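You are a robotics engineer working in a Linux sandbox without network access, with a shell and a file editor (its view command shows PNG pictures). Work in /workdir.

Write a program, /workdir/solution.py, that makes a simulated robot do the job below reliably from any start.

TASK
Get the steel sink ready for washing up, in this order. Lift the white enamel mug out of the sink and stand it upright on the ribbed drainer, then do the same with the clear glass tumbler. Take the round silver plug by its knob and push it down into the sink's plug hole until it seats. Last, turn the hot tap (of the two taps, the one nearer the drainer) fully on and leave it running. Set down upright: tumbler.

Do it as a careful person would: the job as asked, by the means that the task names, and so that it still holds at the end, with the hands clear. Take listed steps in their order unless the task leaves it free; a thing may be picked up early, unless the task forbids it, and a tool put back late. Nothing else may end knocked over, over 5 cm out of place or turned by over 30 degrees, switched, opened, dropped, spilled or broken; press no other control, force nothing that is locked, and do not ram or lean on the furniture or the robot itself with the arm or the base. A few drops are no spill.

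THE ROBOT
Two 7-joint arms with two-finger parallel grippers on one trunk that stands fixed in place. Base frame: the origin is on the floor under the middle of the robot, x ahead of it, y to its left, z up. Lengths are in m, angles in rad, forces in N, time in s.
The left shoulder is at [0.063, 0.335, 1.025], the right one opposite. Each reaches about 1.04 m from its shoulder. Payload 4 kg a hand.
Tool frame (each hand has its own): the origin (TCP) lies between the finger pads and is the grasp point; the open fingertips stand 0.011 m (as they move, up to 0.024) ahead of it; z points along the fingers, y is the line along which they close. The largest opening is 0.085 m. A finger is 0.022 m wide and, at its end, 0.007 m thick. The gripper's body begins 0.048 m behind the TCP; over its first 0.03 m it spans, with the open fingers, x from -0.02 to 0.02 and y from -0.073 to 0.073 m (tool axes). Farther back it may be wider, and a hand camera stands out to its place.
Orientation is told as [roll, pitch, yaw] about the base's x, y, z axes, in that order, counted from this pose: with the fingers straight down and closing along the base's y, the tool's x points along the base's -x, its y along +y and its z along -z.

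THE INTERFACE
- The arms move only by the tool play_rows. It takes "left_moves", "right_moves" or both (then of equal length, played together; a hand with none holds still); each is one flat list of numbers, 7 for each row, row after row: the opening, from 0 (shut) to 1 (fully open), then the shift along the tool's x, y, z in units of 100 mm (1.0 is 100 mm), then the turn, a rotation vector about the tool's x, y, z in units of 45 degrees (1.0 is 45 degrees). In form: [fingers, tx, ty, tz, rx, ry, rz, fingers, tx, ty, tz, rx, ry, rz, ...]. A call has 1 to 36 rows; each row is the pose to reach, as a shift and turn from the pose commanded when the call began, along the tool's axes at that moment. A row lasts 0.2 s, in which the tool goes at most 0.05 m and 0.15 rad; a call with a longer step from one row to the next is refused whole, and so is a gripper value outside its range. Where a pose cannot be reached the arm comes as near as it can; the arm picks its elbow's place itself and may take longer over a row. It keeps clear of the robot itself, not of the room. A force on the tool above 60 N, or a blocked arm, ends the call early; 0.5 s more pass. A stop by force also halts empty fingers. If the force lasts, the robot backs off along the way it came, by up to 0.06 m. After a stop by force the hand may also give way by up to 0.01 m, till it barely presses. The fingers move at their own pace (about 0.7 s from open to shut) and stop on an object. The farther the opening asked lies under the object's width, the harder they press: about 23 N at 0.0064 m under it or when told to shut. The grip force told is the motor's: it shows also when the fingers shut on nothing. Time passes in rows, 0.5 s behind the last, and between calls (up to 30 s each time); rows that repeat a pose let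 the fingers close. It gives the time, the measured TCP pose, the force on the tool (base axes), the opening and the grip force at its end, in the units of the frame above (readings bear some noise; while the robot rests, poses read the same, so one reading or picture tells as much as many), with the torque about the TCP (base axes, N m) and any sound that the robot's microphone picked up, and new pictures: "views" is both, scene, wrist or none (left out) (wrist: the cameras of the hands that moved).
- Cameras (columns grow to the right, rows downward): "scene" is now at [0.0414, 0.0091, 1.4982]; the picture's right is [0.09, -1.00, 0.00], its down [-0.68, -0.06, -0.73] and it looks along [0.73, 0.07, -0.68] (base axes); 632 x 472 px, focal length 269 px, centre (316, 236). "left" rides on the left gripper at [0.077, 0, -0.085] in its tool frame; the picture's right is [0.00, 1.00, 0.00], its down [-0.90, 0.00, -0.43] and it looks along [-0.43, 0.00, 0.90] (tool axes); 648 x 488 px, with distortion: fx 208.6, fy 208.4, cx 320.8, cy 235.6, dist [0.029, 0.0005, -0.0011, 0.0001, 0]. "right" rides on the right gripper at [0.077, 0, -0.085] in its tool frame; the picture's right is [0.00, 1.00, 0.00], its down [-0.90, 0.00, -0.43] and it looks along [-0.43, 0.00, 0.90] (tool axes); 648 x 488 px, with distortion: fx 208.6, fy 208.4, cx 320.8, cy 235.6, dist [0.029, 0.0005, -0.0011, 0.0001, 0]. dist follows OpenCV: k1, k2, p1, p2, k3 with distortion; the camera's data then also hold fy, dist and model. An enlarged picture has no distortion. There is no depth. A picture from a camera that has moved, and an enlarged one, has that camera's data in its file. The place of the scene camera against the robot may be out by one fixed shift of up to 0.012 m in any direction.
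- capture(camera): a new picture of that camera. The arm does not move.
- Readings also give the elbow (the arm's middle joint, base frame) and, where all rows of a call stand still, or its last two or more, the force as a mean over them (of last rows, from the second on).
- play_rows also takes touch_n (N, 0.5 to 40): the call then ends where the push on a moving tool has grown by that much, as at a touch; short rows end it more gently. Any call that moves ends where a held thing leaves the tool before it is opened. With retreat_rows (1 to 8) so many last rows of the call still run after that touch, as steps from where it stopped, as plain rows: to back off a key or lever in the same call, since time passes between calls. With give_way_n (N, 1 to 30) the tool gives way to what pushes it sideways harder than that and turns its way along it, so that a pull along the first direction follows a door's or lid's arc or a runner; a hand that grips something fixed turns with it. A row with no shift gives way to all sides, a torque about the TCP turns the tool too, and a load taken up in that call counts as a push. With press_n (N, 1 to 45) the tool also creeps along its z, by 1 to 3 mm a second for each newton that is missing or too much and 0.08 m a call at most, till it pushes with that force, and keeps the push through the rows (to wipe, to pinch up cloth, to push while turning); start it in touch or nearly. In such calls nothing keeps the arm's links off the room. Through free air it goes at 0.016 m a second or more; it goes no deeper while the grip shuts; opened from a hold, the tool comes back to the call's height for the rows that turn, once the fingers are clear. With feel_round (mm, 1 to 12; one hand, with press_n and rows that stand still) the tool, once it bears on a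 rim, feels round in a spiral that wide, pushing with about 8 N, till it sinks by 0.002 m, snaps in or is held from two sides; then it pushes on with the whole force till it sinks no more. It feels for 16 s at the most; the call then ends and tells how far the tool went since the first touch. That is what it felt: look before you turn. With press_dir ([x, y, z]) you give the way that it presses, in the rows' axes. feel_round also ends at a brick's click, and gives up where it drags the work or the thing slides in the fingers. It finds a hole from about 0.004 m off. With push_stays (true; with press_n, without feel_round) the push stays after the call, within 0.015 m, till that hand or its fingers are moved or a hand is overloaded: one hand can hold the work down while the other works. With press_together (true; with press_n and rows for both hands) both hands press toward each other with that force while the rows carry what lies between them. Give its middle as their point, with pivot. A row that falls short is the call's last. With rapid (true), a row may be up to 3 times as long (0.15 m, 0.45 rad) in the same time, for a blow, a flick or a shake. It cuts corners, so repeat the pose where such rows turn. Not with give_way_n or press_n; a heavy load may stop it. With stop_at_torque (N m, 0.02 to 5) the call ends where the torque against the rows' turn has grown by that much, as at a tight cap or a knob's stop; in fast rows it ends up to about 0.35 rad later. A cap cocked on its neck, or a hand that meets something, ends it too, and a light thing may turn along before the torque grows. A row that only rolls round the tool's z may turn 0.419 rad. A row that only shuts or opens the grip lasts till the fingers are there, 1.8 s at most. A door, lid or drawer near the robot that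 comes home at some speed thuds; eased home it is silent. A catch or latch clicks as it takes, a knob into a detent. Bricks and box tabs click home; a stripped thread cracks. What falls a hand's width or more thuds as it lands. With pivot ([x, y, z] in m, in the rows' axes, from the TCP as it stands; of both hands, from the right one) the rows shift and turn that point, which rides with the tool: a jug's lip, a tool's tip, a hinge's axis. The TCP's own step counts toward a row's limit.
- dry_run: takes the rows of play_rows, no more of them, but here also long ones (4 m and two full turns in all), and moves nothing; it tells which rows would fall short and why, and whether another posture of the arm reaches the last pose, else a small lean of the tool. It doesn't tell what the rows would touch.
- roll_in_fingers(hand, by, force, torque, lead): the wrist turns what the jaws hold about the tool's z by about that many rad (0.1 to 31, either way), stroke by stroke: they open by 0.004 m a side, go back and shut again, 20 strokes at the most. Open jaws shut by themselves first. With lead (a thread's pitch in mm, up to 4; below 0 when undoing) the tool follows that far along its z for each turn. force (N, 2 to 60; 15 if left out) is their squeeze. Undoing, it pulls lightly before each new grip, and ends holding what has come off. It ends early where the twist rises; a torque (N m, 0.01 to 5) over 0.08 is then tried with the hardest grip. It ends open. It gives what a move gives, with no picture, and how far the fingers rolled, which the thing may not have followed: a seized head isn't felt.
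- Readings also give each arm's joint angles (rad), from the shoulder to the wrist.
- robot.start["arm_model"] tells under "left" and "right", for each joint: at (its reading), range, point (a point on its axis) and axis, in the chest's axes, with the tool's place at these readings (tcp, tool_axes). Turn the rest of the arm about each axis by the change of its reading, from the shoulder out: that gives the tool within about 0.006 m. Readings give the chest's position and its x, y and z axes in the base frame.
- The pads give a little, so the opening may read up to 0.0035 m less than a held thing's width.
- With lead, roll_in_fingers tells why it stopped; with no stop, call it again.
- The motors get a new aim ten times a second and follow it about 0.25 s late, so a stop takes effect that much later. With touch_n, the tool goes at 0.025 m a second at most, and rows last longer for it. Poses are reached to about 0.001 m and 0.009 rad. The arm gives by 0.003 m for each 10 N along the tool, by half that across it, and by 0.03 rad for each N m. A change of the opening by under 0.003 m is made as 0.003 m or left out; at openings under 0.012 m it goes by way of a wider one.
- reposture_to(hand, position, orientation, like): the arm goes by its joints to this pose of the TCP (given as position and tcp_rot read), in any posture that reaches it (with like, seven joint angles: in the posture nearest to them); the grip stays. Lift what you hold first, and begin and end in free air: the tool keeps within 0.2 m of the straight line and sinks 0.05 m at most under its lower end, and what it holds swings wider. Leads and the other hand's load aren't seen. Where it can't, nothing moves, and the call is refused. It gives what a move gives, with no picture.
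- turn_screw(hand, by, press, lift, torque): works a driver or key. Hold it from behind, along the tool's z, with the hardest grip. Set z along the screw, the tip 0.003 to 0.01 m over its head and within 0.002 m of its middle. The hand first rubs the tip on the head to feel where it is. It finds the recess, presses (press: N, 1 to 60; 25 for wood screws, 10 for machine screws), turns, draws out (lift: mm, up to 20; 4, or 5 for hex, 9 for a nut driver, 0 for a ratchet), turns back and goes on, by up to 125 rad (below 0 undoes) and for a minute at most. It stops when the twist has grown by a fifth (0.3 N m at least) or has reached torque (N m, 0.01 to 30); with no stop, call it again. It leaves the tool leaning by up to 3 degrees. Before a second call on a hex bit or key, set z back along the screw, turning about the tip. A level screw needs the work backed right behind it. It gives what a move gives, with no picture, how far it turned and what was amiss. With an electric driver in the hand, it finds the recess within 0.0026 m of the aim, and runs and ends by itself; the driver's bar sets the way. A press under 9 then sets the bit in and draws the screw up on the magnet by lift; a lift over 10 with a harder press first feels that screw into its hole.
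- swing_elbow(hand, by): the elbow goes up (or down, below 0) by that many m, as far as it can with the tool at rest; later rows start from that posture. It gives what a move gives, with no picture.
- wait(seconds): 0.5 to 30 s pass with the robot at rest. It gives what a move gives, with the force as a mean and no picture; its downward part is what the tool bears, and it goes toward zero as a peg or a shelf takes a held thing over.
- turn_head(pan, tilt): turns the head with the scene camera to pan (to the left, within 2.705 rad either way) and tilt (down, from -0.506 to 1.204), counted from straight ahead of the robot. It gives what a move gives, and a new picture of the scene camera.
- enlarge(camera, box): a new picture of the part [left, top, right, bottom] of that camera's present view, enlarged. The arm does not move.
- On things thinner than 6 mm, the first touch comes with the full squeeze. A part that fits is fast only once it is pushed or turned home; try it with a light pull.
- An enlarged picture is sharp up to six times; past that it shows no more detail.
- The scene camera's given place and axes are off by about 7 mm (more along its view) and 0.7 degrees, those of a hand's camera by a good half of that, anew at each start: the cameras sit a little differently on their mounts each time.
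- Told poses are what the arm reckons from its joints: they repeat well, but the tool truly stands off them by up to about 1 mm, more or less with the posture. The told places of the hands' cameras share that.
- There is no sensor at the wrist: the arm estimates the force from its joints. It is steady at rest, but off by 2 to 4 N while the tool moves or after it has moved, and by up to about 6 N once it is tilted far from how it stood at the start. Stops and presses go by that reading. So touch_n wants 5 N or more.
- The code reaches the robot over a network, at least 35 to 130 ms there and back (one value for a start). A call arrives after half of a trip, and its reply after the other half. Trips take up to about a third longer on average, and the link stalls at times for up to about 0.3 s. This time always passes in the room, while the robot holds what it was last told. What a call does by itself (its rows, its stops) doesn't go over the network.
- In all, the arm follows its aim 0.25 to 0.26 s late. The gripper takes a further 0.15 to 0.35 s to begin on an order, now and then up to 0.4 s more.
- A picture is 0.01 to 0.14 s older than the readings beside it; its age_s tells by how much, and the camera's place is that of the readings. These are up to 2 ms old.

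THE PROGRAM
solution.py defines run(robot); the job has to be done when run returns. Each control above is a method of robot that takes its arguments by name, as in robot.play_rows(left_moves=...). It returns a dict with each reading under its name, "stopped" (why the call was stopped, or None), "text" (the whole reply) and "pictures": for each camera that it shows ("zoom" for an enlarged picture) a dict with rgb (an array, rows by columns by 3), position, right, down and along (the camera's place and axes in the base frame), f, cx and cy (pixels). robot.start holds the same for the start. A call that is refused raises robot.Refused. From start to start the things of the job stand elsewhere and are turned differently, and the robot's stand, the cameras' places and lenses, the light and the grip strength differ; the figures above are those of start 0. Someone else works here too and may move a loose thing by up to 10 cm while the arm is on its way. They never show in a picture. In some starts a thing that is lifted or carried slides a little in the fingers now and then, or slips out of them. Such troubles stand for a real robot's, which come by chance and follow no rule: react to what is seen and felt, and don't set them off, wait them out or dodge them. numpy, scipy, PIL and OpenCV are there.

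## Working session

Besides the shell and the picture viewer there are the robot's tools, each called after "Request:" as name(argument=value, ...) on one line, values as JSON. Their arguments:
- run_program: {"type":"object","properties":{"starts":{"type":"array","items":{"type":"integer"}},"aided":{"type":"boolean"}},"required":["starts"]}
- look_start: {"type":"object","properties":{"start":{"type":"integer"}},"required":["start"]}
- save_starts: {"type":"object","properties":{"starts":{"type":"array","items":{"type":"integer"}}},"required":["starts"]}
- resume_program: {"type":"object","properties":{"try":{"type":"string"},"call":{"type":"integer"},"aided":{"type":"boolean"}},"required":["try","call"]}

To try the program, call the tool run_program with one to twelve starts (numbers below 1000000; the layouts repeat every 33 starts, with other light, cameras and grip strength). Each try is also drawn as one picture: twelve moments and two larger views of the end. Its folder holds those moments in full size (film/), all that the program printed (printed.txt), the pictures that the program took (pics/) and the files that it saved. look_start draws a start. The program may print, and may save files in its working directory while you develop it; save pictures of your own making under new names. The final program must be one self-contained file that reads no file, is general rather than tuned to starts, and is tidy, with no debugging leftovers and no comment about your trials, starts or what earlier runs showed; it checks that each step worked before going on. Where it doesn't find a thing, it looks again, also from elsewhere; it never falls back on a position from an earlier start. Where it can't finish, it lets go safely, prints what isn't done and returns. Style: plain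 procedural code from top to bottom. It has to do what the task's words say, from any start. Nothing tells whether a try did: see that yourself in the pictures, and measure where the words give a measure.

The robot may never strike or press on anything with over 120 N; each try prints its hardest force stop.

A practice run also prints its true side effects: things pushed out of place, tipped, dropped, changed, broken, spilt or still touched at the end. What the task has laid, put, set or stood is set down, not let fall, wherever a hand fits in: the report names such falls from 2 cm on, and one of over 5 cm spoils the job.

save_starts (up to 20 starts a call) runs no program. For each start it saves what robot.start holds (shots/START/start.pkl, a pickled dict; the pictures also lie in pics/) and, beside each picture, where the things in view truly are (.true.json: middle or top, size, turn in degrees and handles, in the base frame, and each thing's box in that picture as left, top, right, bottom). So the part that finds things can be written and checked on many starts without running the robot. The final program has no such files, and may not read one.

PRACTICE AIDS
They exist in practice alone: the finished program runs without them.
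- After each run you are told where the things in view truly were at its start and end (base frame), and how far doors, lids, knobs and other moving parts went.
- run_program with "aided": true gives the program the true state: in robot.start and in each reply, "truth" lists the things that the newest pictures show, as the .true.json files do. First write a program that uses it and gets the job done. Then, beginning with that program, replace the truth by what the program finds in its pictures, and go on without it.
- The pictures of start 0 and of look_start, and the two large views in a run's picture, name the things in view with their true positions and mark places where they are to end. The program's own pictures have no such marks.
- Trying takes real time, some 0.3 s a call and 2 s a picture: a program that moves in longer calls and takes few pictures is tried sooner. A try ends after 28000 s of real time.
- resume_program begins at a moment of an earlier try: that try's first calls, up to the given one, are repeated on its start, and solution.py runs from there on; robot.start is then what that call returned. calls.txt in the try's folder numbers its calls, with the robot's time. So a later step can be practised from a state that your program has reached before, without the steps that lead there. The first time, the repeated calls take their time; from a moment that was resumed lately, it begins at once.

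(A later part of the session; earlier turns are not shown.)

```bash
cd /workdir; cat > dev/base.py <<'E'
import numpy as np, cv2, pickle
from scipy.spatial.transform import Rotation as Rot
DOWN = np.diag([-1.0, 1.0, -1.0])
class S: pass
def init(robot):
    S.robot=robot; S.last=robot.start; S.open={'left':1.0,'right':1.0}
def call(name,**k):
    r=getattr(S.robot,name)(**k)
    if 'left_position' in r or 'right_position' in r:
        S.last={**S.last,**r}
    return r
def pose(h):
    return np.array(S.last[h+'_position']), Rot.from_euler('xyz',S.last[h+'_tcp_rot']).as_matrix()@DOWN
def Rz(a): return Rot.from_euler('z',a).as_matrix()
def Ry(a): return Rot.from_euler('y',a).as_matrix()
def ori(az,tilt,spin=np.pi):
    return Rz(az)@Ry(-tilt)@Rz(spin)@DOWN
def rows(h,way,g=None,step=0.045,turn=0.14):
    p0,R0=pose(h); p,R=p0,R0; out=[]
    if g is None: g=S.open[h]
    S.open[h]=g
    for q,Q in way:
        q=np.array(q,float)
        if Q is None: Q=R
        rv=Rot.from_matrix(R.T@Q).as_rotvec()
        n=max(1,int(np.ceil(max(np.linalg.norm(q-p)/step,np.linalg.norm(rv)/turn))))
        for i in range(1,n+1):
            pi=p+(q-p)*i/n; Ri=R@Rot.from_rotvec(rv*i/n).as_matrix()
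            out.append([g,*(R0.T@(pi-p0)*10),*(Rot.from_matrix(R0.T@Ri).as_rotvec()/(np.pi/4))])
        p,R=q,Q
    return [float(v) for r in out for v in r]
def move(h,p,R=None,g=None,step=0.045,turn=0.14,**k):
    r=call('play_rows',**{h+'_moves':rows(h,[(p,R)],g,step,turn)},**k)
    q,Q=pose(h)
    print(h,'->',np.round(p,3),'err',np.round(q-p,4),'stop',r['stopped'],'F',r[h+'_ft_force'],'T',r[h+'_torque'],'w',r[h+'_grip_width'],r[h+'_finger_force'],'j',r[h+'_joint angles'],'el',r[h+'_elbow'],'t',r['clock'])
    return r
def grip(h,g,n=1):
    S.open[h]=g
    r=call('play_rows',**{h+'_moves':[g,0,0,0,0,0,0]*n})
    print(h,'grip',g,'F',r[h+'_ft_force'],'T',r[h+'_torque'],'w',r[h+'_grip_width'],r[h+'_finger_force'],r['stopped'])
    return r
def proj(c,P):
    d=np.asarray(P,float)-c['position']; z=d@c['along']; x=d@c['right']/z; y=d@c['down']/z
    if 'dist' in c:
        k1,k2,p1,p2,k3=c['dist']; r=x*x+y*y; s=1+k1*r+k2*r*r+k3*r**3
        x,y=x*s+2*p1*x*y+p2*(r+2*x*x),y*s+p1*(r+2*y*y)+2*p2*x*y
    return np.stack([c['cx']+c['f']*x,c['cy']+c.get('fy',c['f'])*y],-1)
def zoom(cam,c,P,k):
    u,v=proj(c,P); H,W=c['rgb'].shape[:2]; w,h=W/k/2,H/k/2
    u=min(max(u,w),W-w); v=min(max(v,h),H-h)
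    r=call('enlarge',camera=cam,box=[int(u-w),int(v-h),int(u+w),int(v+h)])
    return r['pictures']['zoom']
def cap(cam): return call('capture',camera=cam)['pictures'][cam]
def truth(r): 
    t=r['truth']
    if isinstance(t,dict): t=t.get('things',t)
    return {x['name']:x for x in t}
E
cat dev/base.py > solution.py; cat >> solution.py <<'E'
def run(robot):
    init(robot)
    print(robot.start['truth'])
    T=truth(robot.start)
    move('left',[0.3,0.6,1.25],ori(0,0,1.6)); move('left',[0.25,0.7,1.25],ori(1.0,0.3))
    move('right',[0.3,-0.6,1.25],ori(0,0,-1.6)); r=move('right',[0.25,-0.7,1.25],ori(-1.0,0.3))
    print(r['text'])
    r=call('turn_head',pan=0.0,tilt=0.75); print(r['text'])
    c=r['pictures']['scene']
    z=zoom('scene',c,[0.73,-0.228,0.8],2); print({k:v for k,v in z.items() if k!='rgb'},z['rgb'].shape)
    zoom('scene',c,[0.73,0.345,0.9],2)
    for n in ['enamel mug','plug','hot tap head']: zoom('scene',c,T[n]['centre'],6)
    move('right',[0.65,-0.228,1.1],ori(0.1,0.44))
    c=cap('right')
    zoom('right',c,[0.72,-0.228,0.7],2)
    for n in ['enamel mug','tumbler']: zoom('right',c,T[n]['centre'],6)
    zoom('right',c,T['catering sink plug hole']['top'],6)
    move('right',[0.88,-0.138,1.15],ori(0.2,1.2))
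    c=cap('right')
    zoom('right',c,T['hot tap head']['centre'],4)
    move('right',[0.85,-0.138,1.0],ori(0.2,1.57))
    c=cap('right')
    zoom('right',c,T['hot tap head']['centre'],4)
    move('right',[0.6,-0.4,1.15],ori(0.0,0.6))
    p=np.array(T['plug']['centre'])
    move('left',p+[0,0,0.2],ori(0,0.44))
    c=cap('left')
    move('left',p+[0,0,0.06],ori(0,0))
    c=cap('left'); zoom('left',c,p,3)
    move('left',p+[-0.12,0,0.06],ori(0,1.3))
    c=cap('left'); zoom('left',c,p,6)
E
```

```text
(no output)
```

Request:
run_program(starts=[0], aided=true)

```text
start 0: the program ran to its end; ended at 40 s after 31 calls; force stops 0; side effects: none; picture: runs/003_start0/film.png
truly, at the start (base frame, m): enamel mug middle [0.789, -0.281, 0.657], turned -101.0 degrees; catering sink drainer top [0.725, 0.345, 0.895], turned -90.0 degrees; tumbler middle [0.586, -0.375, 0.663], turned -20.0 degrees; plug middle [0.668, 0.269, 0.908], turned -82.0 degrees; catering sink plug hole top [0.73, -0.228, 0.617], turned -90.0 degrees; hot tap head middle [0.99, -0.138, 1.073], turned to 0.0 degrees (shut 0.0, open 85.0)
truly, at the end (base frame, m): enamel mug middle [0.789, -0.281, 0.657], turned -101.0 degrees; catering sink drainer top [0.725, 0.345, 0.895], turned -90.0 degrees; tumbler middle [0.586, -0.375, 0.663], turned -20.0 degrees; plug middle [0.668, 0.269, 0.908], turned -82.0 degrees; catering sink plug hole top [0.73, -0.228, 0.617], turned -90.0 degrees; hot tap head middle [0.99, -0.138, 1.073], turned to 0.0 degrees (shut 0.0, open 85.0); cold tap head middle [0.99, -0.318, 1.073], turned to 0.0 degrees (shut 0.0, open 85.0)
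truly, parts that move: hot tap head turns from 0 (shut) to 85 (open) degrees: 0 at the start, 0 to 0 on the way, 0 at the end; cold tap head turns from 0 (shut) to 85 (open) degrees: 0 at the start, 0 to 0 on the way, 0 at the end
ck: 17.5
left_position: [0.2494, 0.6991, 1.2497]
left_tcp_rot: [0.005, 0.3, -2.138]
left_ft_force: [-1.2, 1.4, -0.1]
left_torque: [-0.52, -0.13, -0.13]
left_grip_width: 0.0853
left_finger_force: 0.1
left_joint angles: [-0.182, 0.07, 1.07, 1.206, -0.138, 1.609, 0.213]
left_elbow: [0.0929, 0.345, 1.444]
right_position: [0.2501, -0.7012, 1.2506]
right_tcp_rot: [0.003, 0.302, 2.14]
right_ft_force: [-0.7, -0.5, 2.5]
right_torque: [0.18, -0.15, -0.06]
right_grip_width: 0.0853
right_finger_force: 0.1
right_joint angles: [-0.141, 0.079, 1.119, 1.203, -0.14, 1.607, 0.222]
right_elbow: [0.097, -0.344, 1.4442]
chest position: [-0.0001, -0.0001, 1.0248]
chest axes: [[1.0, 0.0, 0.0], [0.0, 1.0, 0.0], [0.0, 0.0, 1.0]]
head pan, tilt: [0.0, 0.752]
{'position': array([ 0.0416, -0.    ,  1.4978]), 'right': array([ 2.e-04, -1.e+00,  0.e+00]), 'down': array([-6.827e-01, -1.000e-04, -7.307e-01]), 'along': array([ 7.307e-01,  1.000e-04, -6.827e-01]), 'f': 537.2, 'cx': 192.0, 'cy': 216.0, 'age_s': 0.065} (472, 632, 3)
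right -> [ 0.65  -0.228  1.1  ] err [-0.001  -0.0003  0.0006] stop None F [0.1, -0.5, -0.5] T [-0.18, 0.01, 0.05] w 0.0853 0.0 j [0.452, 0.382, 0.408, 1.323, -0.175, 1.026, 0.052] el [0.206, -0.2659, 1.4139] t 22.4
right -> [ 0.88  -0.138  1.15 ] err [0.0007 0.001  0.    ] stop None F [1.2, -1.7, -1.2] T [-0.08, 0.03, 0.42] w 0.0853 0.1 j [0.309, 0.653, 0.12, 1.237, -0.307, 0.056, 0.237] el [0.306, -0.2567, 1.3592] t 25.3
right -> [ 0.85  -0.138  1.   ] err [-0.0006  0.0004  0.0002] stop None F [2.6, -2.8, -2.0] T [-0.05, -0.2, 0.64] w 0.0853 0.2 j [0.234, 0.948, -0.042, 1.653, -0.068, -1.03, 0.068] el [0.3941, -0.256, 1.2699] t 27.4
right -> [ 0.6  -0.4   1.15] err [-0.002   0.      0.0009] stop None F [-0.7, -1.7, -0.6] T [0.22, -0.02, 0.18] w 0.0853 0.1 j [-0.471, 0.155, -0.332, 1.534, -0.051, 0.869, 0.173] el [0.1132, -0.364, 1.4409] t 30.2
left -> [0.668 0.269 1.108] err [-0.0004  0.0009  0.0021] stop None F [-0.3, 1.0, -0.1] T [-0.19, -0.12, -0.02] w 0.0853 0.2 j [0.387, 0.417, 0.431, 1.243, -0.183, 1.08, 0.024] el [0.2228, 0.2699, 1.408] t 34.3
left -> [0.668 0.269 0.968] err [ 0.0022 -0.0005 -0.0009] stop None F [-0.5, 0.9, 0.6] T [-0.23, -0.11, 0.13] w 0.0853 0.1 j [0.248, 0.801, 0.363, 0.929, -0.257, 1.442, 0.042] el [0.356, 0.2611, 1.316] t 36.5
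left -> [0.548 0.269 0.968] err [ 0.0142 -0.0003  0.0007] stop None F [-1.2, 3.1, -0.3] T [-0.28, 0.01, -0.32] w 0.0853 0.1 j [0.164, 0.428, -0.124, 2.532, -0.33, -0.972, 0.12] el [0.2319, 0.307, 1.4082] t 40.0
```

```bash
cd /workdir; ls runs/003_start0 runs/003_start0/pics | tr '\n' ' '; head -c 600 runs/003_start0/printed.txt; head -5 runs/003_start0/calls.txt | cut -c1-200; cat > dev/mont.py <<'E'
import sys
from PIL import Image
out=sys.argv[1]; n=int(sys.argv[2]); sc=float(sys.argv[3]); fs=sys.argv[4:]
w,h=int(648*sc),int(488*sc)
W=Image.new('RGB',(w*n,h*((len(fs)+n-1)//n)))
for k,f in enumerate(fs):
    im=Image.open(f).convert('RGB'); s=min(w/im.width,h/im.height)
    W.paste(im.resize((int(im.width*s),int(im.height*s)),Image.LANCZOS),(w*(k%n),h*(k//n)))
W.save(out)
E
F=($(ls runs/003_start0/pics/*.png | grep -v 000_)); python3 dev/mont.py view/a.png 3 1 ${F[@]:0:6};  python3 dev/mont.py view/b.png 3 1 ${F[@]:6:9}; python3 dev/mont.py view/c.png 3 1 ${F[@]:15:6}
```

```text
runs/003_start0: calls.txt film film.png pics printed.txt solution.py  runs/003_start0/pics: 000_left.json 000_left.png 000_right.json 000_right.png 000_scene.json 000_scene.png 007_scene.json 007_scene.png 008_zoom.json 008_zoom.png 009_zoom.json 009_zoom.png 010_zoom.json 010_zoom.png 011_zoom.json 011_zoom.png 012_zoom.json 012_zoom.png 014_right.json 014_right.png 015_zoom.json 015_zoom.png 017_zoom.json 017_zoom.png 018_zoom.json 018_zoom.png 019_zoom.json 019_zoom.png 021_right.json 021_right.png 022_zoom.json 022_zoom.png 024_right.json 024_right.png 025_zoom.json 025_zoom.png 030_left.json 030_left.png 032_left.json 032_left.png 033_zoom.json 033_zoom.png 036_left.json 036_left.png 037_zoom.json 037_zoom.png [{'name': 'enamel mug', 'centre': [0.789, -0.281, 0.657], 'size': [0.118, 0.086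, 0.08], 'yaw': -101.0, 'tilt': 0, 'foot_top_z': [0.617, 0.697], 'handles': [[0.779, -0.337, 0.668]]}, {'name': 'catering sink drainer', 'top': [0.725, 0.345, 0.895], 'size': [0.509, 0.51], 'yaw': -90.0}, {'name': 'tumbler', 'centre': [0.586, -0.375, 0.663], 'size': [0.08, 0.078, 0.092], 'yaw': -20.0, 'tilt': 0, 'foot_top_z': [0.617, 0.709]}, {'name': 'plug', 'centre': [0.668, 0.269, 0.908], 'size': [0.068, 0.068, 0.027], 'yaw': -82.0, 'tilt': 0, 'foot_top_z': [0.895, 0.922], 'handles': [[0.668, 0.269, 0.917]]}, {'n1 3.1 s play_rows
2 7.5 s play_rows
3 11.2 s play_rows
4 16.4 s play_rows
5 17.5 s turn_head
```

View /workdir/view/a.png

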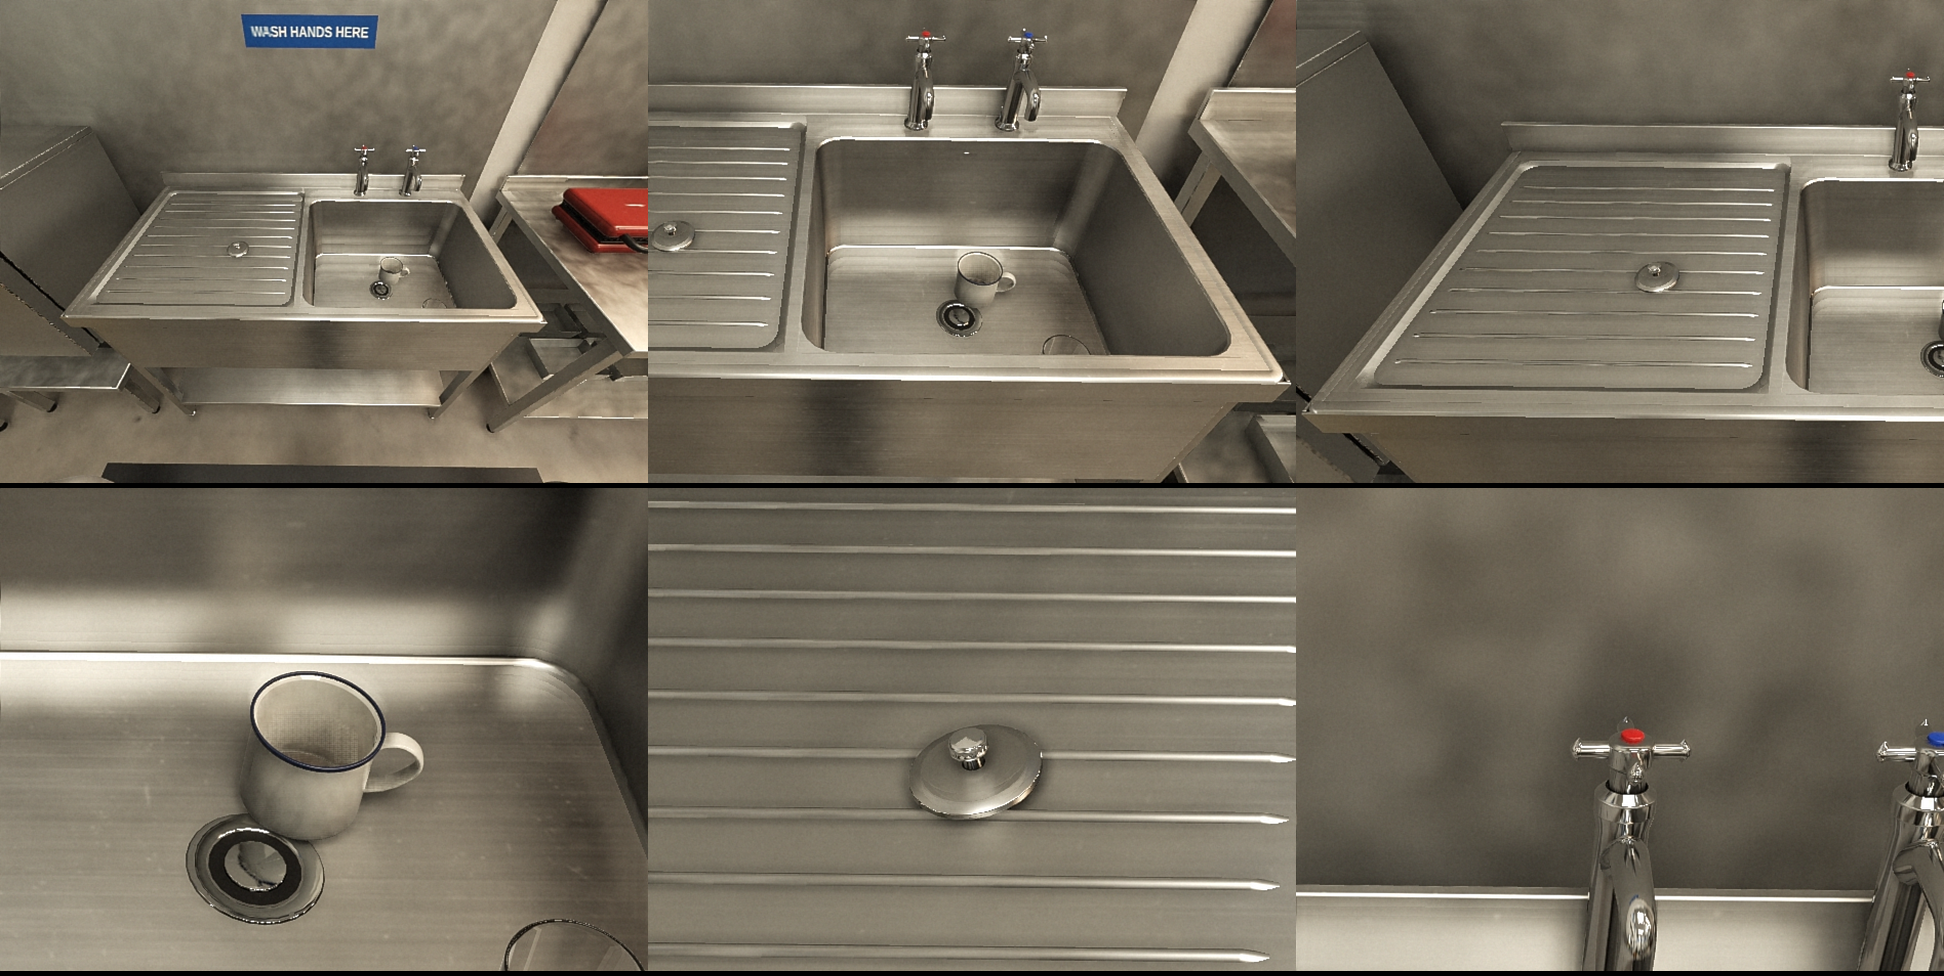

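View /workdir/view/b.png

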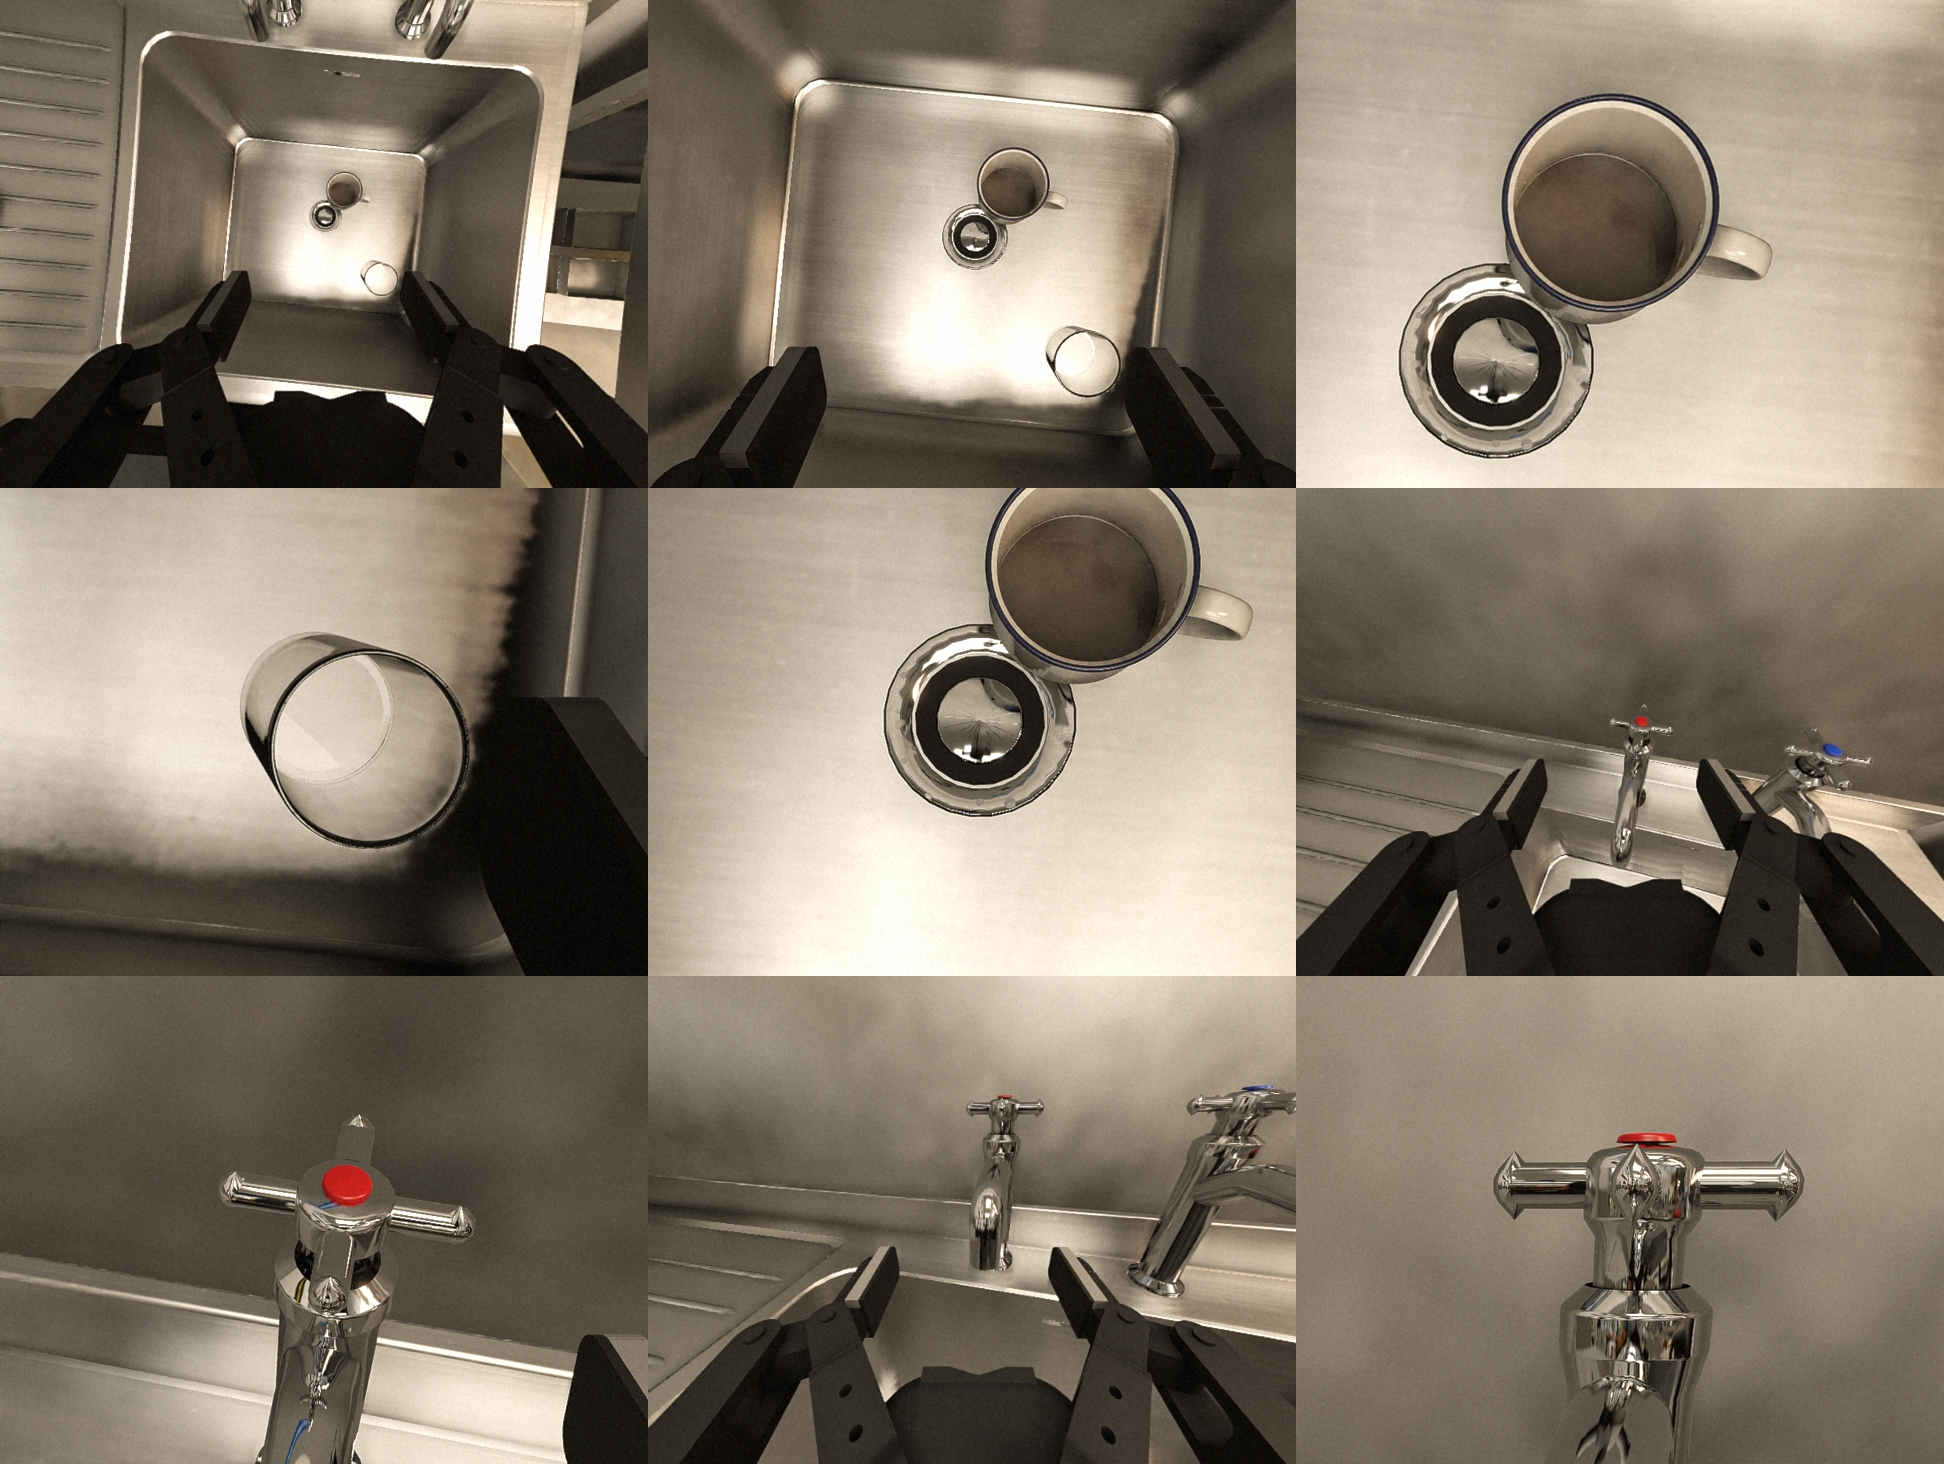

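View /workdir/view/c.png

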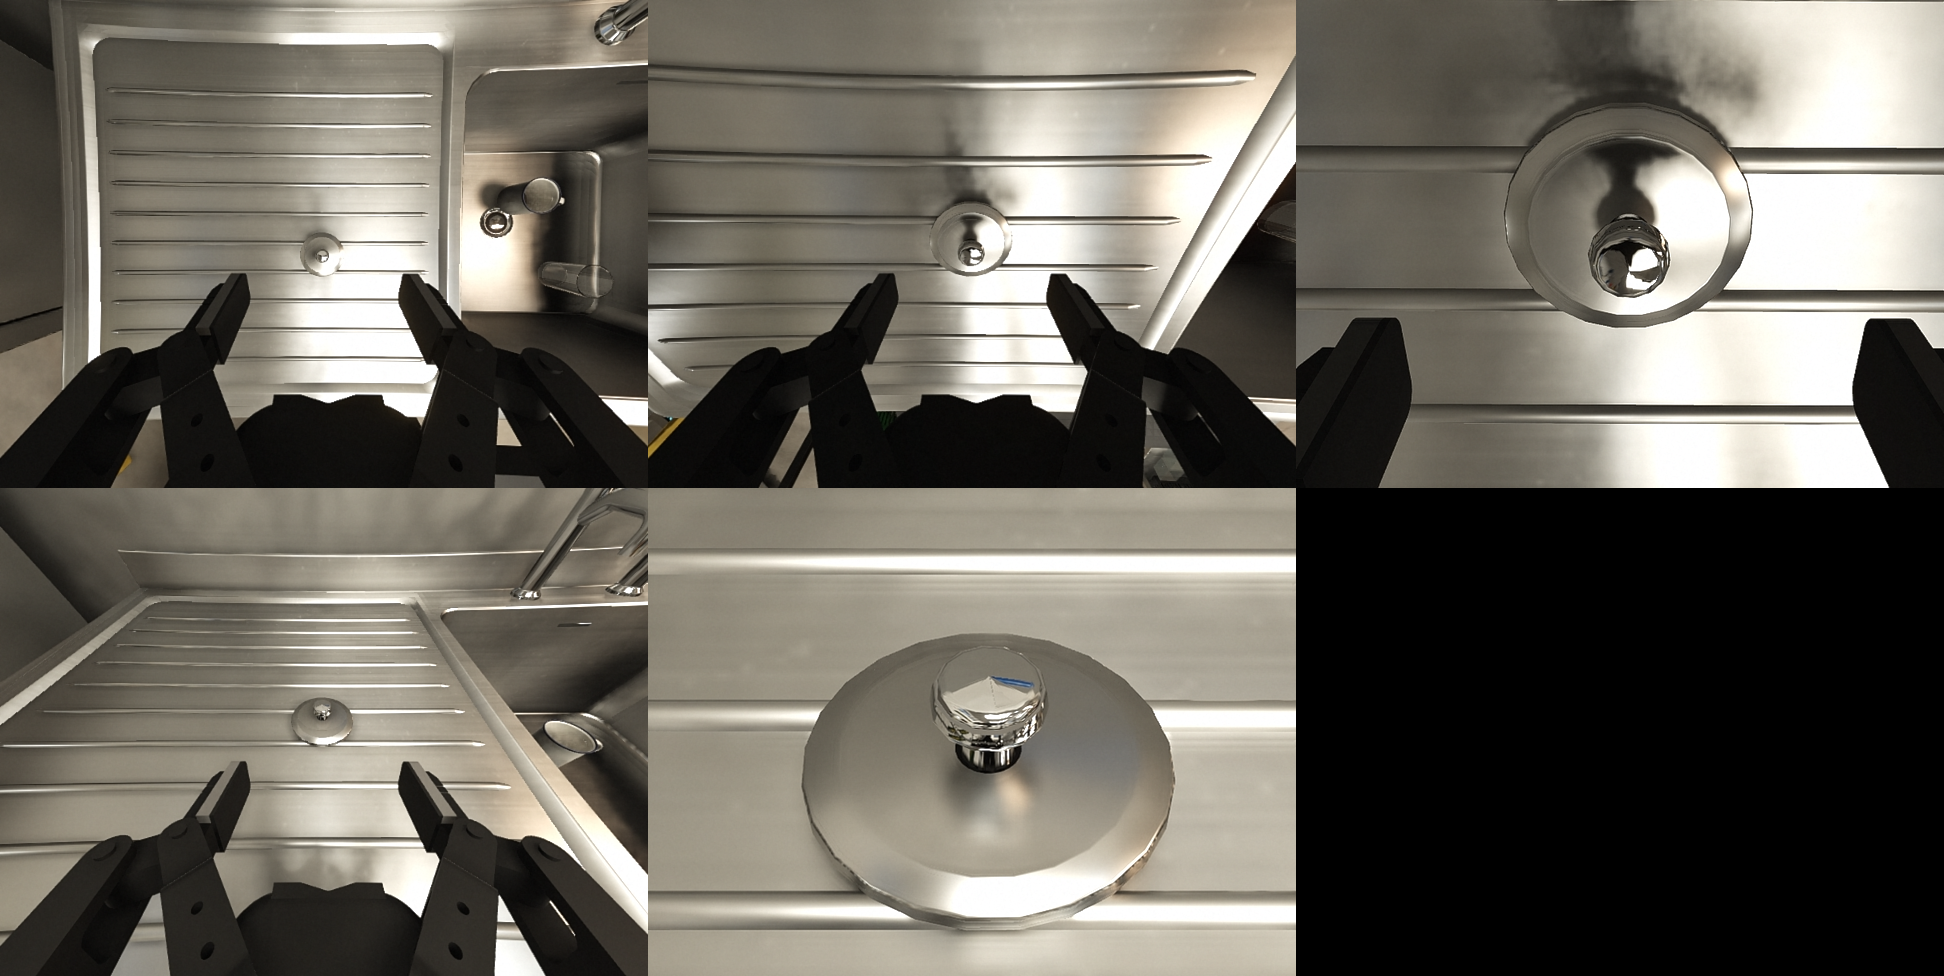

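```bash
cd /workdir; cat > dev/u.py <<'E'
import json,numpy as np,cv2,glob,os
from PIL import Image
def load(f):
    f=f.rsplit('.png',1)[0]
    c=json.load(open(f+'.json'))
    for k in('position','right','down','along','dist'):
        if k in c: c[k]=np.array(c[k],float)
    c['rgb']=np.array(Image.open(f+'.png').convert('RGB')); return c
def ray(c,u,v):
    if 'dist' in c:
        K=np.array([[c['f'],0,c['cx']],[0,c['fy'],c['cy']],[0,0,1]])
        x,y=cv2.undistortPoints(np.array([[[u,v]]],float),K,c['dist'])[0,0]
    else: x,y=(u-c['cx'])/c['f'],(v-c['cy'])/c.get('fy',c['f'])
    return c['along']+x*c['right']+y*c['down']
def hit(c,u,v,z,ax=2):
    d=ray(c,u,v); return c['position']+d*(z-c['position'][ax])/d[ax]
E
cat runs/003_start0/pics/025_zoom.json; echo; cd dev; python3 -c "
from u import *
np.set_printoptions(precision=4,suppress=True)
P='../runs/003_start0/pics/'
H=np.array([0.73,-0.228,0])
c=load(P+'014_right')
for n,u,v,z in [('back',340,50,.9),('left',130,170,.9),('right',530,220,.9),('front',330,385,.9),('fl back',330,146,.625),('fl left',230,220,.625),('fl right',421,220,.625),('fl front',320,303,.625),('hole',324,215,.617),('spout',262,38,1.0),('spout',432,56,1.0),('right outer',566,130,.9)]: print(n,hit(c,u,v,z)-H)
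c=load(P+'030_left')
for n,u,v,z in [('dr back',270,43,.895),('dr left',100,200,.895),('dr right',440,200,.895),('dr front',300,383,.895),('front edge',300,400,.9),('bowl left',463,200,.9),('rib1',270,96,.895),('rib2',270,126,.895),('rib10',280,357,.895),('ribend',427,213,.895),('ribend',112,213,.895)]: print(n,hit(c,u,v,z)-H)
c=load(P+'019_zoom')
for n,u,v in [('outer',237,232),('outer',428,232),('black',267,232),('black',396,232),('inner',290,232),('inner',374,232)]: print(n,hit(c,u,v,.618)-H)
c=load(P+'017_zoom')
a=[hit(c,u,v,.697)-H for u,v in[(206,202),(424,202),(315,94),(315,311),(478,255)]];print('mug',np.linalg.norm(a[0]-a[1]),np.mean(a[:4],0),a[4])
c=load(P+'018_zoom')
a=[hit(c,u,v,.709)-H for u,v in[(270,260),(470,260),(370,160),(370,360)]];print('tum',np.linalg.norm(a[0]-a[1]),np.mean(a[:4],0)); print(np.linalg.norm(hit(c,241,220,.617)-hit(c,394,220,.617)))
c=load(P+'025_zoom')
for n,u,v,x in [('tipL',197,210,.99),('tipR',509,210,.99),('captop',351,158,.99),('capL',321,162,.99),('capR',381,162,.99),('hubL',290,210,.99),('hubR',406,210,.99),('hubtop',310,173,.99),('armtop',250,191,.99),('armbot',250,229,.99),('spike',219,174,.99),('spike',219,245,.99),('bodytop',345,312,.99),('bodyL',266,345,.99)]: print(n,hit(c,u,v,x,0)-H)
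c=load(P+'024_right')
for u,v in [(590,187),(640,195),(620,205)]: print('spout',hit(c,u,v,-.318,1)-H)
c=load(P+'037_zoom')
print('disc',np.linalg.norm(hit(c,155,292,.902)-hit(c,527,292,.902)),'knob',np.linalg.norm(hit(c,283,215,.918)-hit(c,401,215,.918)),'stem',np.linalg.norm(hit(c,307,262,.907)-hit(c,374,262,.907)))
for u,v in [(341,195),(341,215),(341,262),(341,285)]: print(hit(c,u,v,.668,0))
c=load(P+'008_zoom')
for u,v in[(380,117),(378,100),(372,80)]: print('spout',hit(c,u,v,-.318,1)-H)
for u,v in[(200,84),(200,112)]: print('upstand',hit(c,u,v,.9)-H,hit(c,u,v,1.04,0)-H)
"

```

```text
{"position": [0.7663, -0.154, 1.0774], "right": [0.1978, -0.9803, 0.0001], "down": [-0.4235, -0.0855, -0.9019], "along": [0.8841, 0.1783, -0.432], "f": 840.6, "cx": 208.0, "cy": 622.6, "age_s": 0.084}
back [0.2213 0.0023 0.9   ]
left [0.0189 0.2884 0.9   ]
right [ 0.0027 -0.2941  0.9   ]
front [-0.2664 -0.031   0.9   ]
fl back [0.2012 0.0032 0.625 ]
fl left [-0.031   0.2609  0.625 ]
fl right [ 0.0206 -0.2687  0.625 ]
fl front [-0.238  -0.0117  0.625 ]
hole [0.0096 0.0011 0.617 ]
spout [0.1381 0.0795 1.    ]
spout [ 0.1362 -0.0872  1.    ]
right outer [ 0.1335 -0.327   0.9   ]
dr back [0.2594 0.5735 0.895 ]
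dr left [0.0228 0.829  0.895 ]
dr right [0.024  0.3136 0.895 ]
dr front [-0.2584  0.5295  0.895 ]
front edge [-0.28    0.5289  0.9   ]
bowl left [0.0229 0.2823 0.9   ]
rib1 [0.1824 0.5745 0.895 ]
rib2 [0.1376 0.575  0.895 ]
rib10 [-0.2186  0.5604  0.895 ]
ribend [0.0041 0.3332 0.895 ]
ribend [0.0034 0.8123 0.895 ]
outer [0.0023 0.0422 0.618 ]
outer [ 0.0111 -0.0484  0.618 ]
black [0.0036 0.028  0.618 ]
black [ 0.0096 -0.0333  0.618 ]
inner [0.0047 0.017  0.618 ]
inner [ 0.0086 -0.0228  0.618 ]
mug 0.08897074250309997 [ 0.0682 -0.0425  0.697 ] [ 0.0532 -0.1108  0.697 ]
tum 0.0795709128546713 [-0.1392 -0.1504  0.709 ]
0.07205303274112711
tipL [0.26   0.1219 1.0796]
tipR [0.26   0.0488 1.0795]
captop [0.26   0.0854 1.0903]
capL [0.26   0.0923 1.0896]
capR [0.26   0.0785 1.0894]
hubL [0.26   0.0991 1.0796]
hubR [0.26   0.0719 1.0795]
hubtop [0.26   0.0947 1.0873]
armtop [0.26   0.1089 1.0837]
armbot [0.26   0.1087 1.0754]
spike [0.26   0.1164 1.0873]
spike [0.26   0.1163 1.0718]
bodytop [0.26   0.0845 1.0568]
bodyL [0.26   0.1039 1.0485]
spout [ 0.2345 -0.09    1.0398]
spout [ 0.2042 -0.09    1.0413]
spout [ 0.2103 -0.09    1.0332]
disc 0.06662719697362189 knob 0.020202585899274615 stem 0.011888089783688957
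[0.668  0.2666 0.9214]
[0.668  0.2665 0.9165]
[0.668  0.2665 0.9041]
[0.668  0.2664 0.8977]
spout [ 0.0902 -0.09    0.9996]
spout [ 0.1184 -0.09    1.0155]
spout [ 0.1695 -0.09    1.0253]
upstand [0.3791 0.2105 0.9   ] [0.31   0.2116 0.9387]
upstand [0.2646 0.2117 0.9   ] [0.31   0.2109 0.8716]
```

```bash
cd /workdir; cat >> dev/base.py <<'E'
def tr(cam,names=None):
    T=truth(call('capture',camera=cam))
    for n in names or []:
        if n in T: print('   TRUE',n,{k:v for k,v in T[n].items() if k in('centre','yaw','tilt','foot_top_z','now')})
        else: print('   TRUE',n,'unseen')
    return T
def park():
    for h,s in(('left',1),('right',-1)):
        call('play_rows',**{h+'_moves':rows(h,[([0.3,0.6*s,1.25],ori(0,0,1.6*s)),([0.3,0.6*s,1.25],ori(0.5*s,0.1))])})
def axis(t):
    c=np.array(t['centre'],float); c[2]=t['foot_top_z'][1]
    if t['name']=='enamel mug':
        a=np.radians(t['yaw']); c[:2]-=0.016*np.array([np.cos(a),np.sin(a)])
    return c
E
sed -i "s/,'j',r\[h+'_joint angles'\],'el',r\[h+'_elbow'\]//" dev/base.py
cat dev/base.py > solution.py; cat >> solution.py <<'E'
def run(robot):
    init(robot)
    T=truth(robot.start); park()
    h='right'
    move(h,[0.65,-0.228,1.1],ori(0.1,0.44))
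    for n,rad,tilt,az,side,dep in [('enamel mug',0.041,0.44,0,1,0.02),('enamel mug',0.041,0.6,0,1,0.02),('enamel mug',0.041,0.15,0,1,0.02),('tumbler',0.038,0,0,1,0.02),('tumbler',0.038,0.15,0,1,0.02),('tumbler',0.038,0.44,-1.57,1,0.02)]:
        print('=====',n,tilt)
        T=tr(h,[n]); R=ori(az,tilt)
        g=axis(T[n])+Rz(az)@[0,side*rad,-dep]
        move(h,g+[0,0,0.1],R,g=0.5)
        move(h,g,R,step=0.02)
        grip(h,0); tr(h,[n])
        r=move(h,g+[0,0,0.1],R,step=0.02); tr(h,[n])
        move(h,g+[0,0.05,0.15],R); move(h,g+[0,0,0.1],R); r=call('wait',seconds=3); print(r[h+'_ft_force'],r[h+'_torque']); tr(h,[n])
        move(h,g+[0,0,0.02],R,step=0.02)
        r=move(h,g-[0,0,0.01],R,step=0.004,touch_n=6); tr(h,[n])
        print({k:v for k,v in r.items() if not k.startswith(('left','right','chest','truth','pict','text'))}, r['text'][:300])
        grip(h,0.4)
        move(h,g+[0,0,0.15],R,step=0.03)
        tr(h,[n])
        move(h,[0.65,-0.228,0.9],ori(0.1,0.2))
E
```

```text
(no output)
```

Request:
run_program(starts=[0], aided=true)

```text
start 0: the program ran to its end; ended at 145 s after 111 calls; force stops 0; side effects: none; picture: runs/004_start0/film.png
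truly, at the start (base frame, m): enamel mug middle [0.789, -0.281, 0.657], turned -101.0 degrees; catering sink drainer top [0.725, 0.345, 0.895], turned -90.0 degrees; tumbler middle [0.586, -0.375, 0.663], turned -20.0 degrees; plug middle [0.668, 0.269, 0.908], turned -82.0 degrees; catering sink plug hole top [0.73, -0.228, 0.617], turned -90.0 degrees; hot tap head middle [0.99, -0.138, 1.073], turned to 0.0 degrees (shut 0.0, open 85.0)
truly, at the end (base frame, m): enamel mug middle [0.675, -0.194, 0.657], turned -123.0 degrees; catering sink drainer top [0.725, 0.345, 0.895], turned -90.0 degrees; tumbler middle [0.595, -0.371, 0.663], turned -5.0 degrees; plug middle [0.668, 0.269, 0.908], turned -82.0 degrees; catering sink plug hole top [0.73, -0.228, 0.617], turned -90.0 degrees; hot tap head middle [0.99, -0.138, 1.073], turned to 0.0 degrees (shut 0.0, open 85.0); cold tap head middle [0.99, -0.318, 1.073], turned to 0.0 degrees (shut 0.0, open 85.0)
truly, parts that move: hot tap head turns from 0 (shut) to 85 (open) degrees: 0 at the start, 0 to 0 on the way, 0 at the end; cold tap head turns from 0 (shut) to 85 (open) degrees: 0 at the start, 0 to 0 on the way, 0 at the end
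 0 F [0.3, 0.2, 2.3] T [0.31, -0.23, 0.01] w 0.0099 22.9 None
   TRUE tumbler {'centre': [0.594, -0.366, 0.663], 'yaw': -17.0, 'tilt': 1, 'foot_top_z': [0.617, 0.71]}
right -> [ 0.628 -0.367  0.789] err [-0.0014 -0.0004 -0.0005] stop None F [-0.4, -1.3, -1.8] T [0.47, -0.46, -0.02] w 0.0092 22.9 t 129.5
   TRUE tumbler {'centre': [0.594, -0.368, 0.761], 'yaw': -17.0, 'tilt': 3, 'foot_top_z': [0.712, 0.81]}
right -> [ 0.628 -0.317  0.839] err [ 0.0003  0.0003 -0.0001] stop None F [1.1, -1.0, -1.2] T [0.56, -0.16, -0.09] w 0.0069 23.3 t 130.6
right -> [ 0.628 -0.367  0.789] err [-0.0003  0.0007  0.    ] stop None F [1.7, -0.7, -1.3] T [0.39, -0.03, -0.01] w 0.0069 22.7 t 131.7
[1.6, -0.6, -1.4] [0.39, -0.05, 0.0]
   TRUE tumbler {'centre': [0.594, -0.371, 0.762], 'yaw': -13.0, 'tilt': 7, 'foot_top_z': [0.71, 0.814]}
right -> [ 0.628 -0.367  0.709] err [-0.0001 -0.0006  0.0004] stop None F [0.3, -1.5, -0.5] T [0.35, -0.28, 0.04] w 0.0069 22.7 t 136.9
right -> [ 0.628 -0.367  0.679] err [0.0014 0.0001 0.0149] stop stopped in row 7 (right hand): the force on the tool changed by as much as was asked; the commanded pose now lies on the row's line, as far along as the tool got F [-0.2, 0.1, -0.9] T [0.26, -0.23, 0.02] w 0.0069 22.4 t 138.8
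   TRUE tumbler {'centre': [0.596, -0.371, 0.667], 'yaw': -13.0, 'tilt': 7, 'foot_top_z': [0.615, 0.719]}
{'stopped': "stopped in row 7 (right hand): the force on the tool changed by as much as was asked; the commanded pose now lies on the row's line, as far along as the tool got", 'clock': 138.8, 'head pan, tilt': [0.094, 0.749], 'stopped in row 7 (right hand)': "the force on the tool changed by as much as was asked; the commanded pose now lies on the row's line, as far along as the tool got"} clock: 138.8
left_position: [0.3002, 0.6, 1.2504]
left_tcp_rot: [-0.003, 0.099, -2.643]
left_ft_force: [-0.1, 1.2, -0.3]
left_torque: [-0.16, 0.03, -0.05]
left_grip_width: 0.0853
left_finger_force: 0.1
left_joint angles: [-0.052, 0.112, 0.997, 1.127, -0.15, 1.862, 0.492]
left_elbow: [0.1121, 0.341, 
right grip 0.4 F [-1.7, 0.0, 0.8] T [0.13, -0.32, 0.05] w 0.0336 0.0 None
right -> [ 0.628 -0.367  0.839] err [-0.001  -0.0011 -0.0001] stop None F [-1.7, -1.3, -0.7] T [0.34, -0.36, 0.18] w 0.0336 0.0 t 141.6
   TRUE tumbler {'centre': [0.595, -0.371, 0.663], 'yaw': -5.0, 'tilt': 0, 'foot_top_z': [0.617, 0.709]}
right -> [ 0.65  -0.228  0.9  ] err [ 0.0007 -0.0002 -0.0003] stop None F [1.7, -0.8, 0.5] T [0.04, 0.3, 0.03] w 0.0336 0.0 t 144.7
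```

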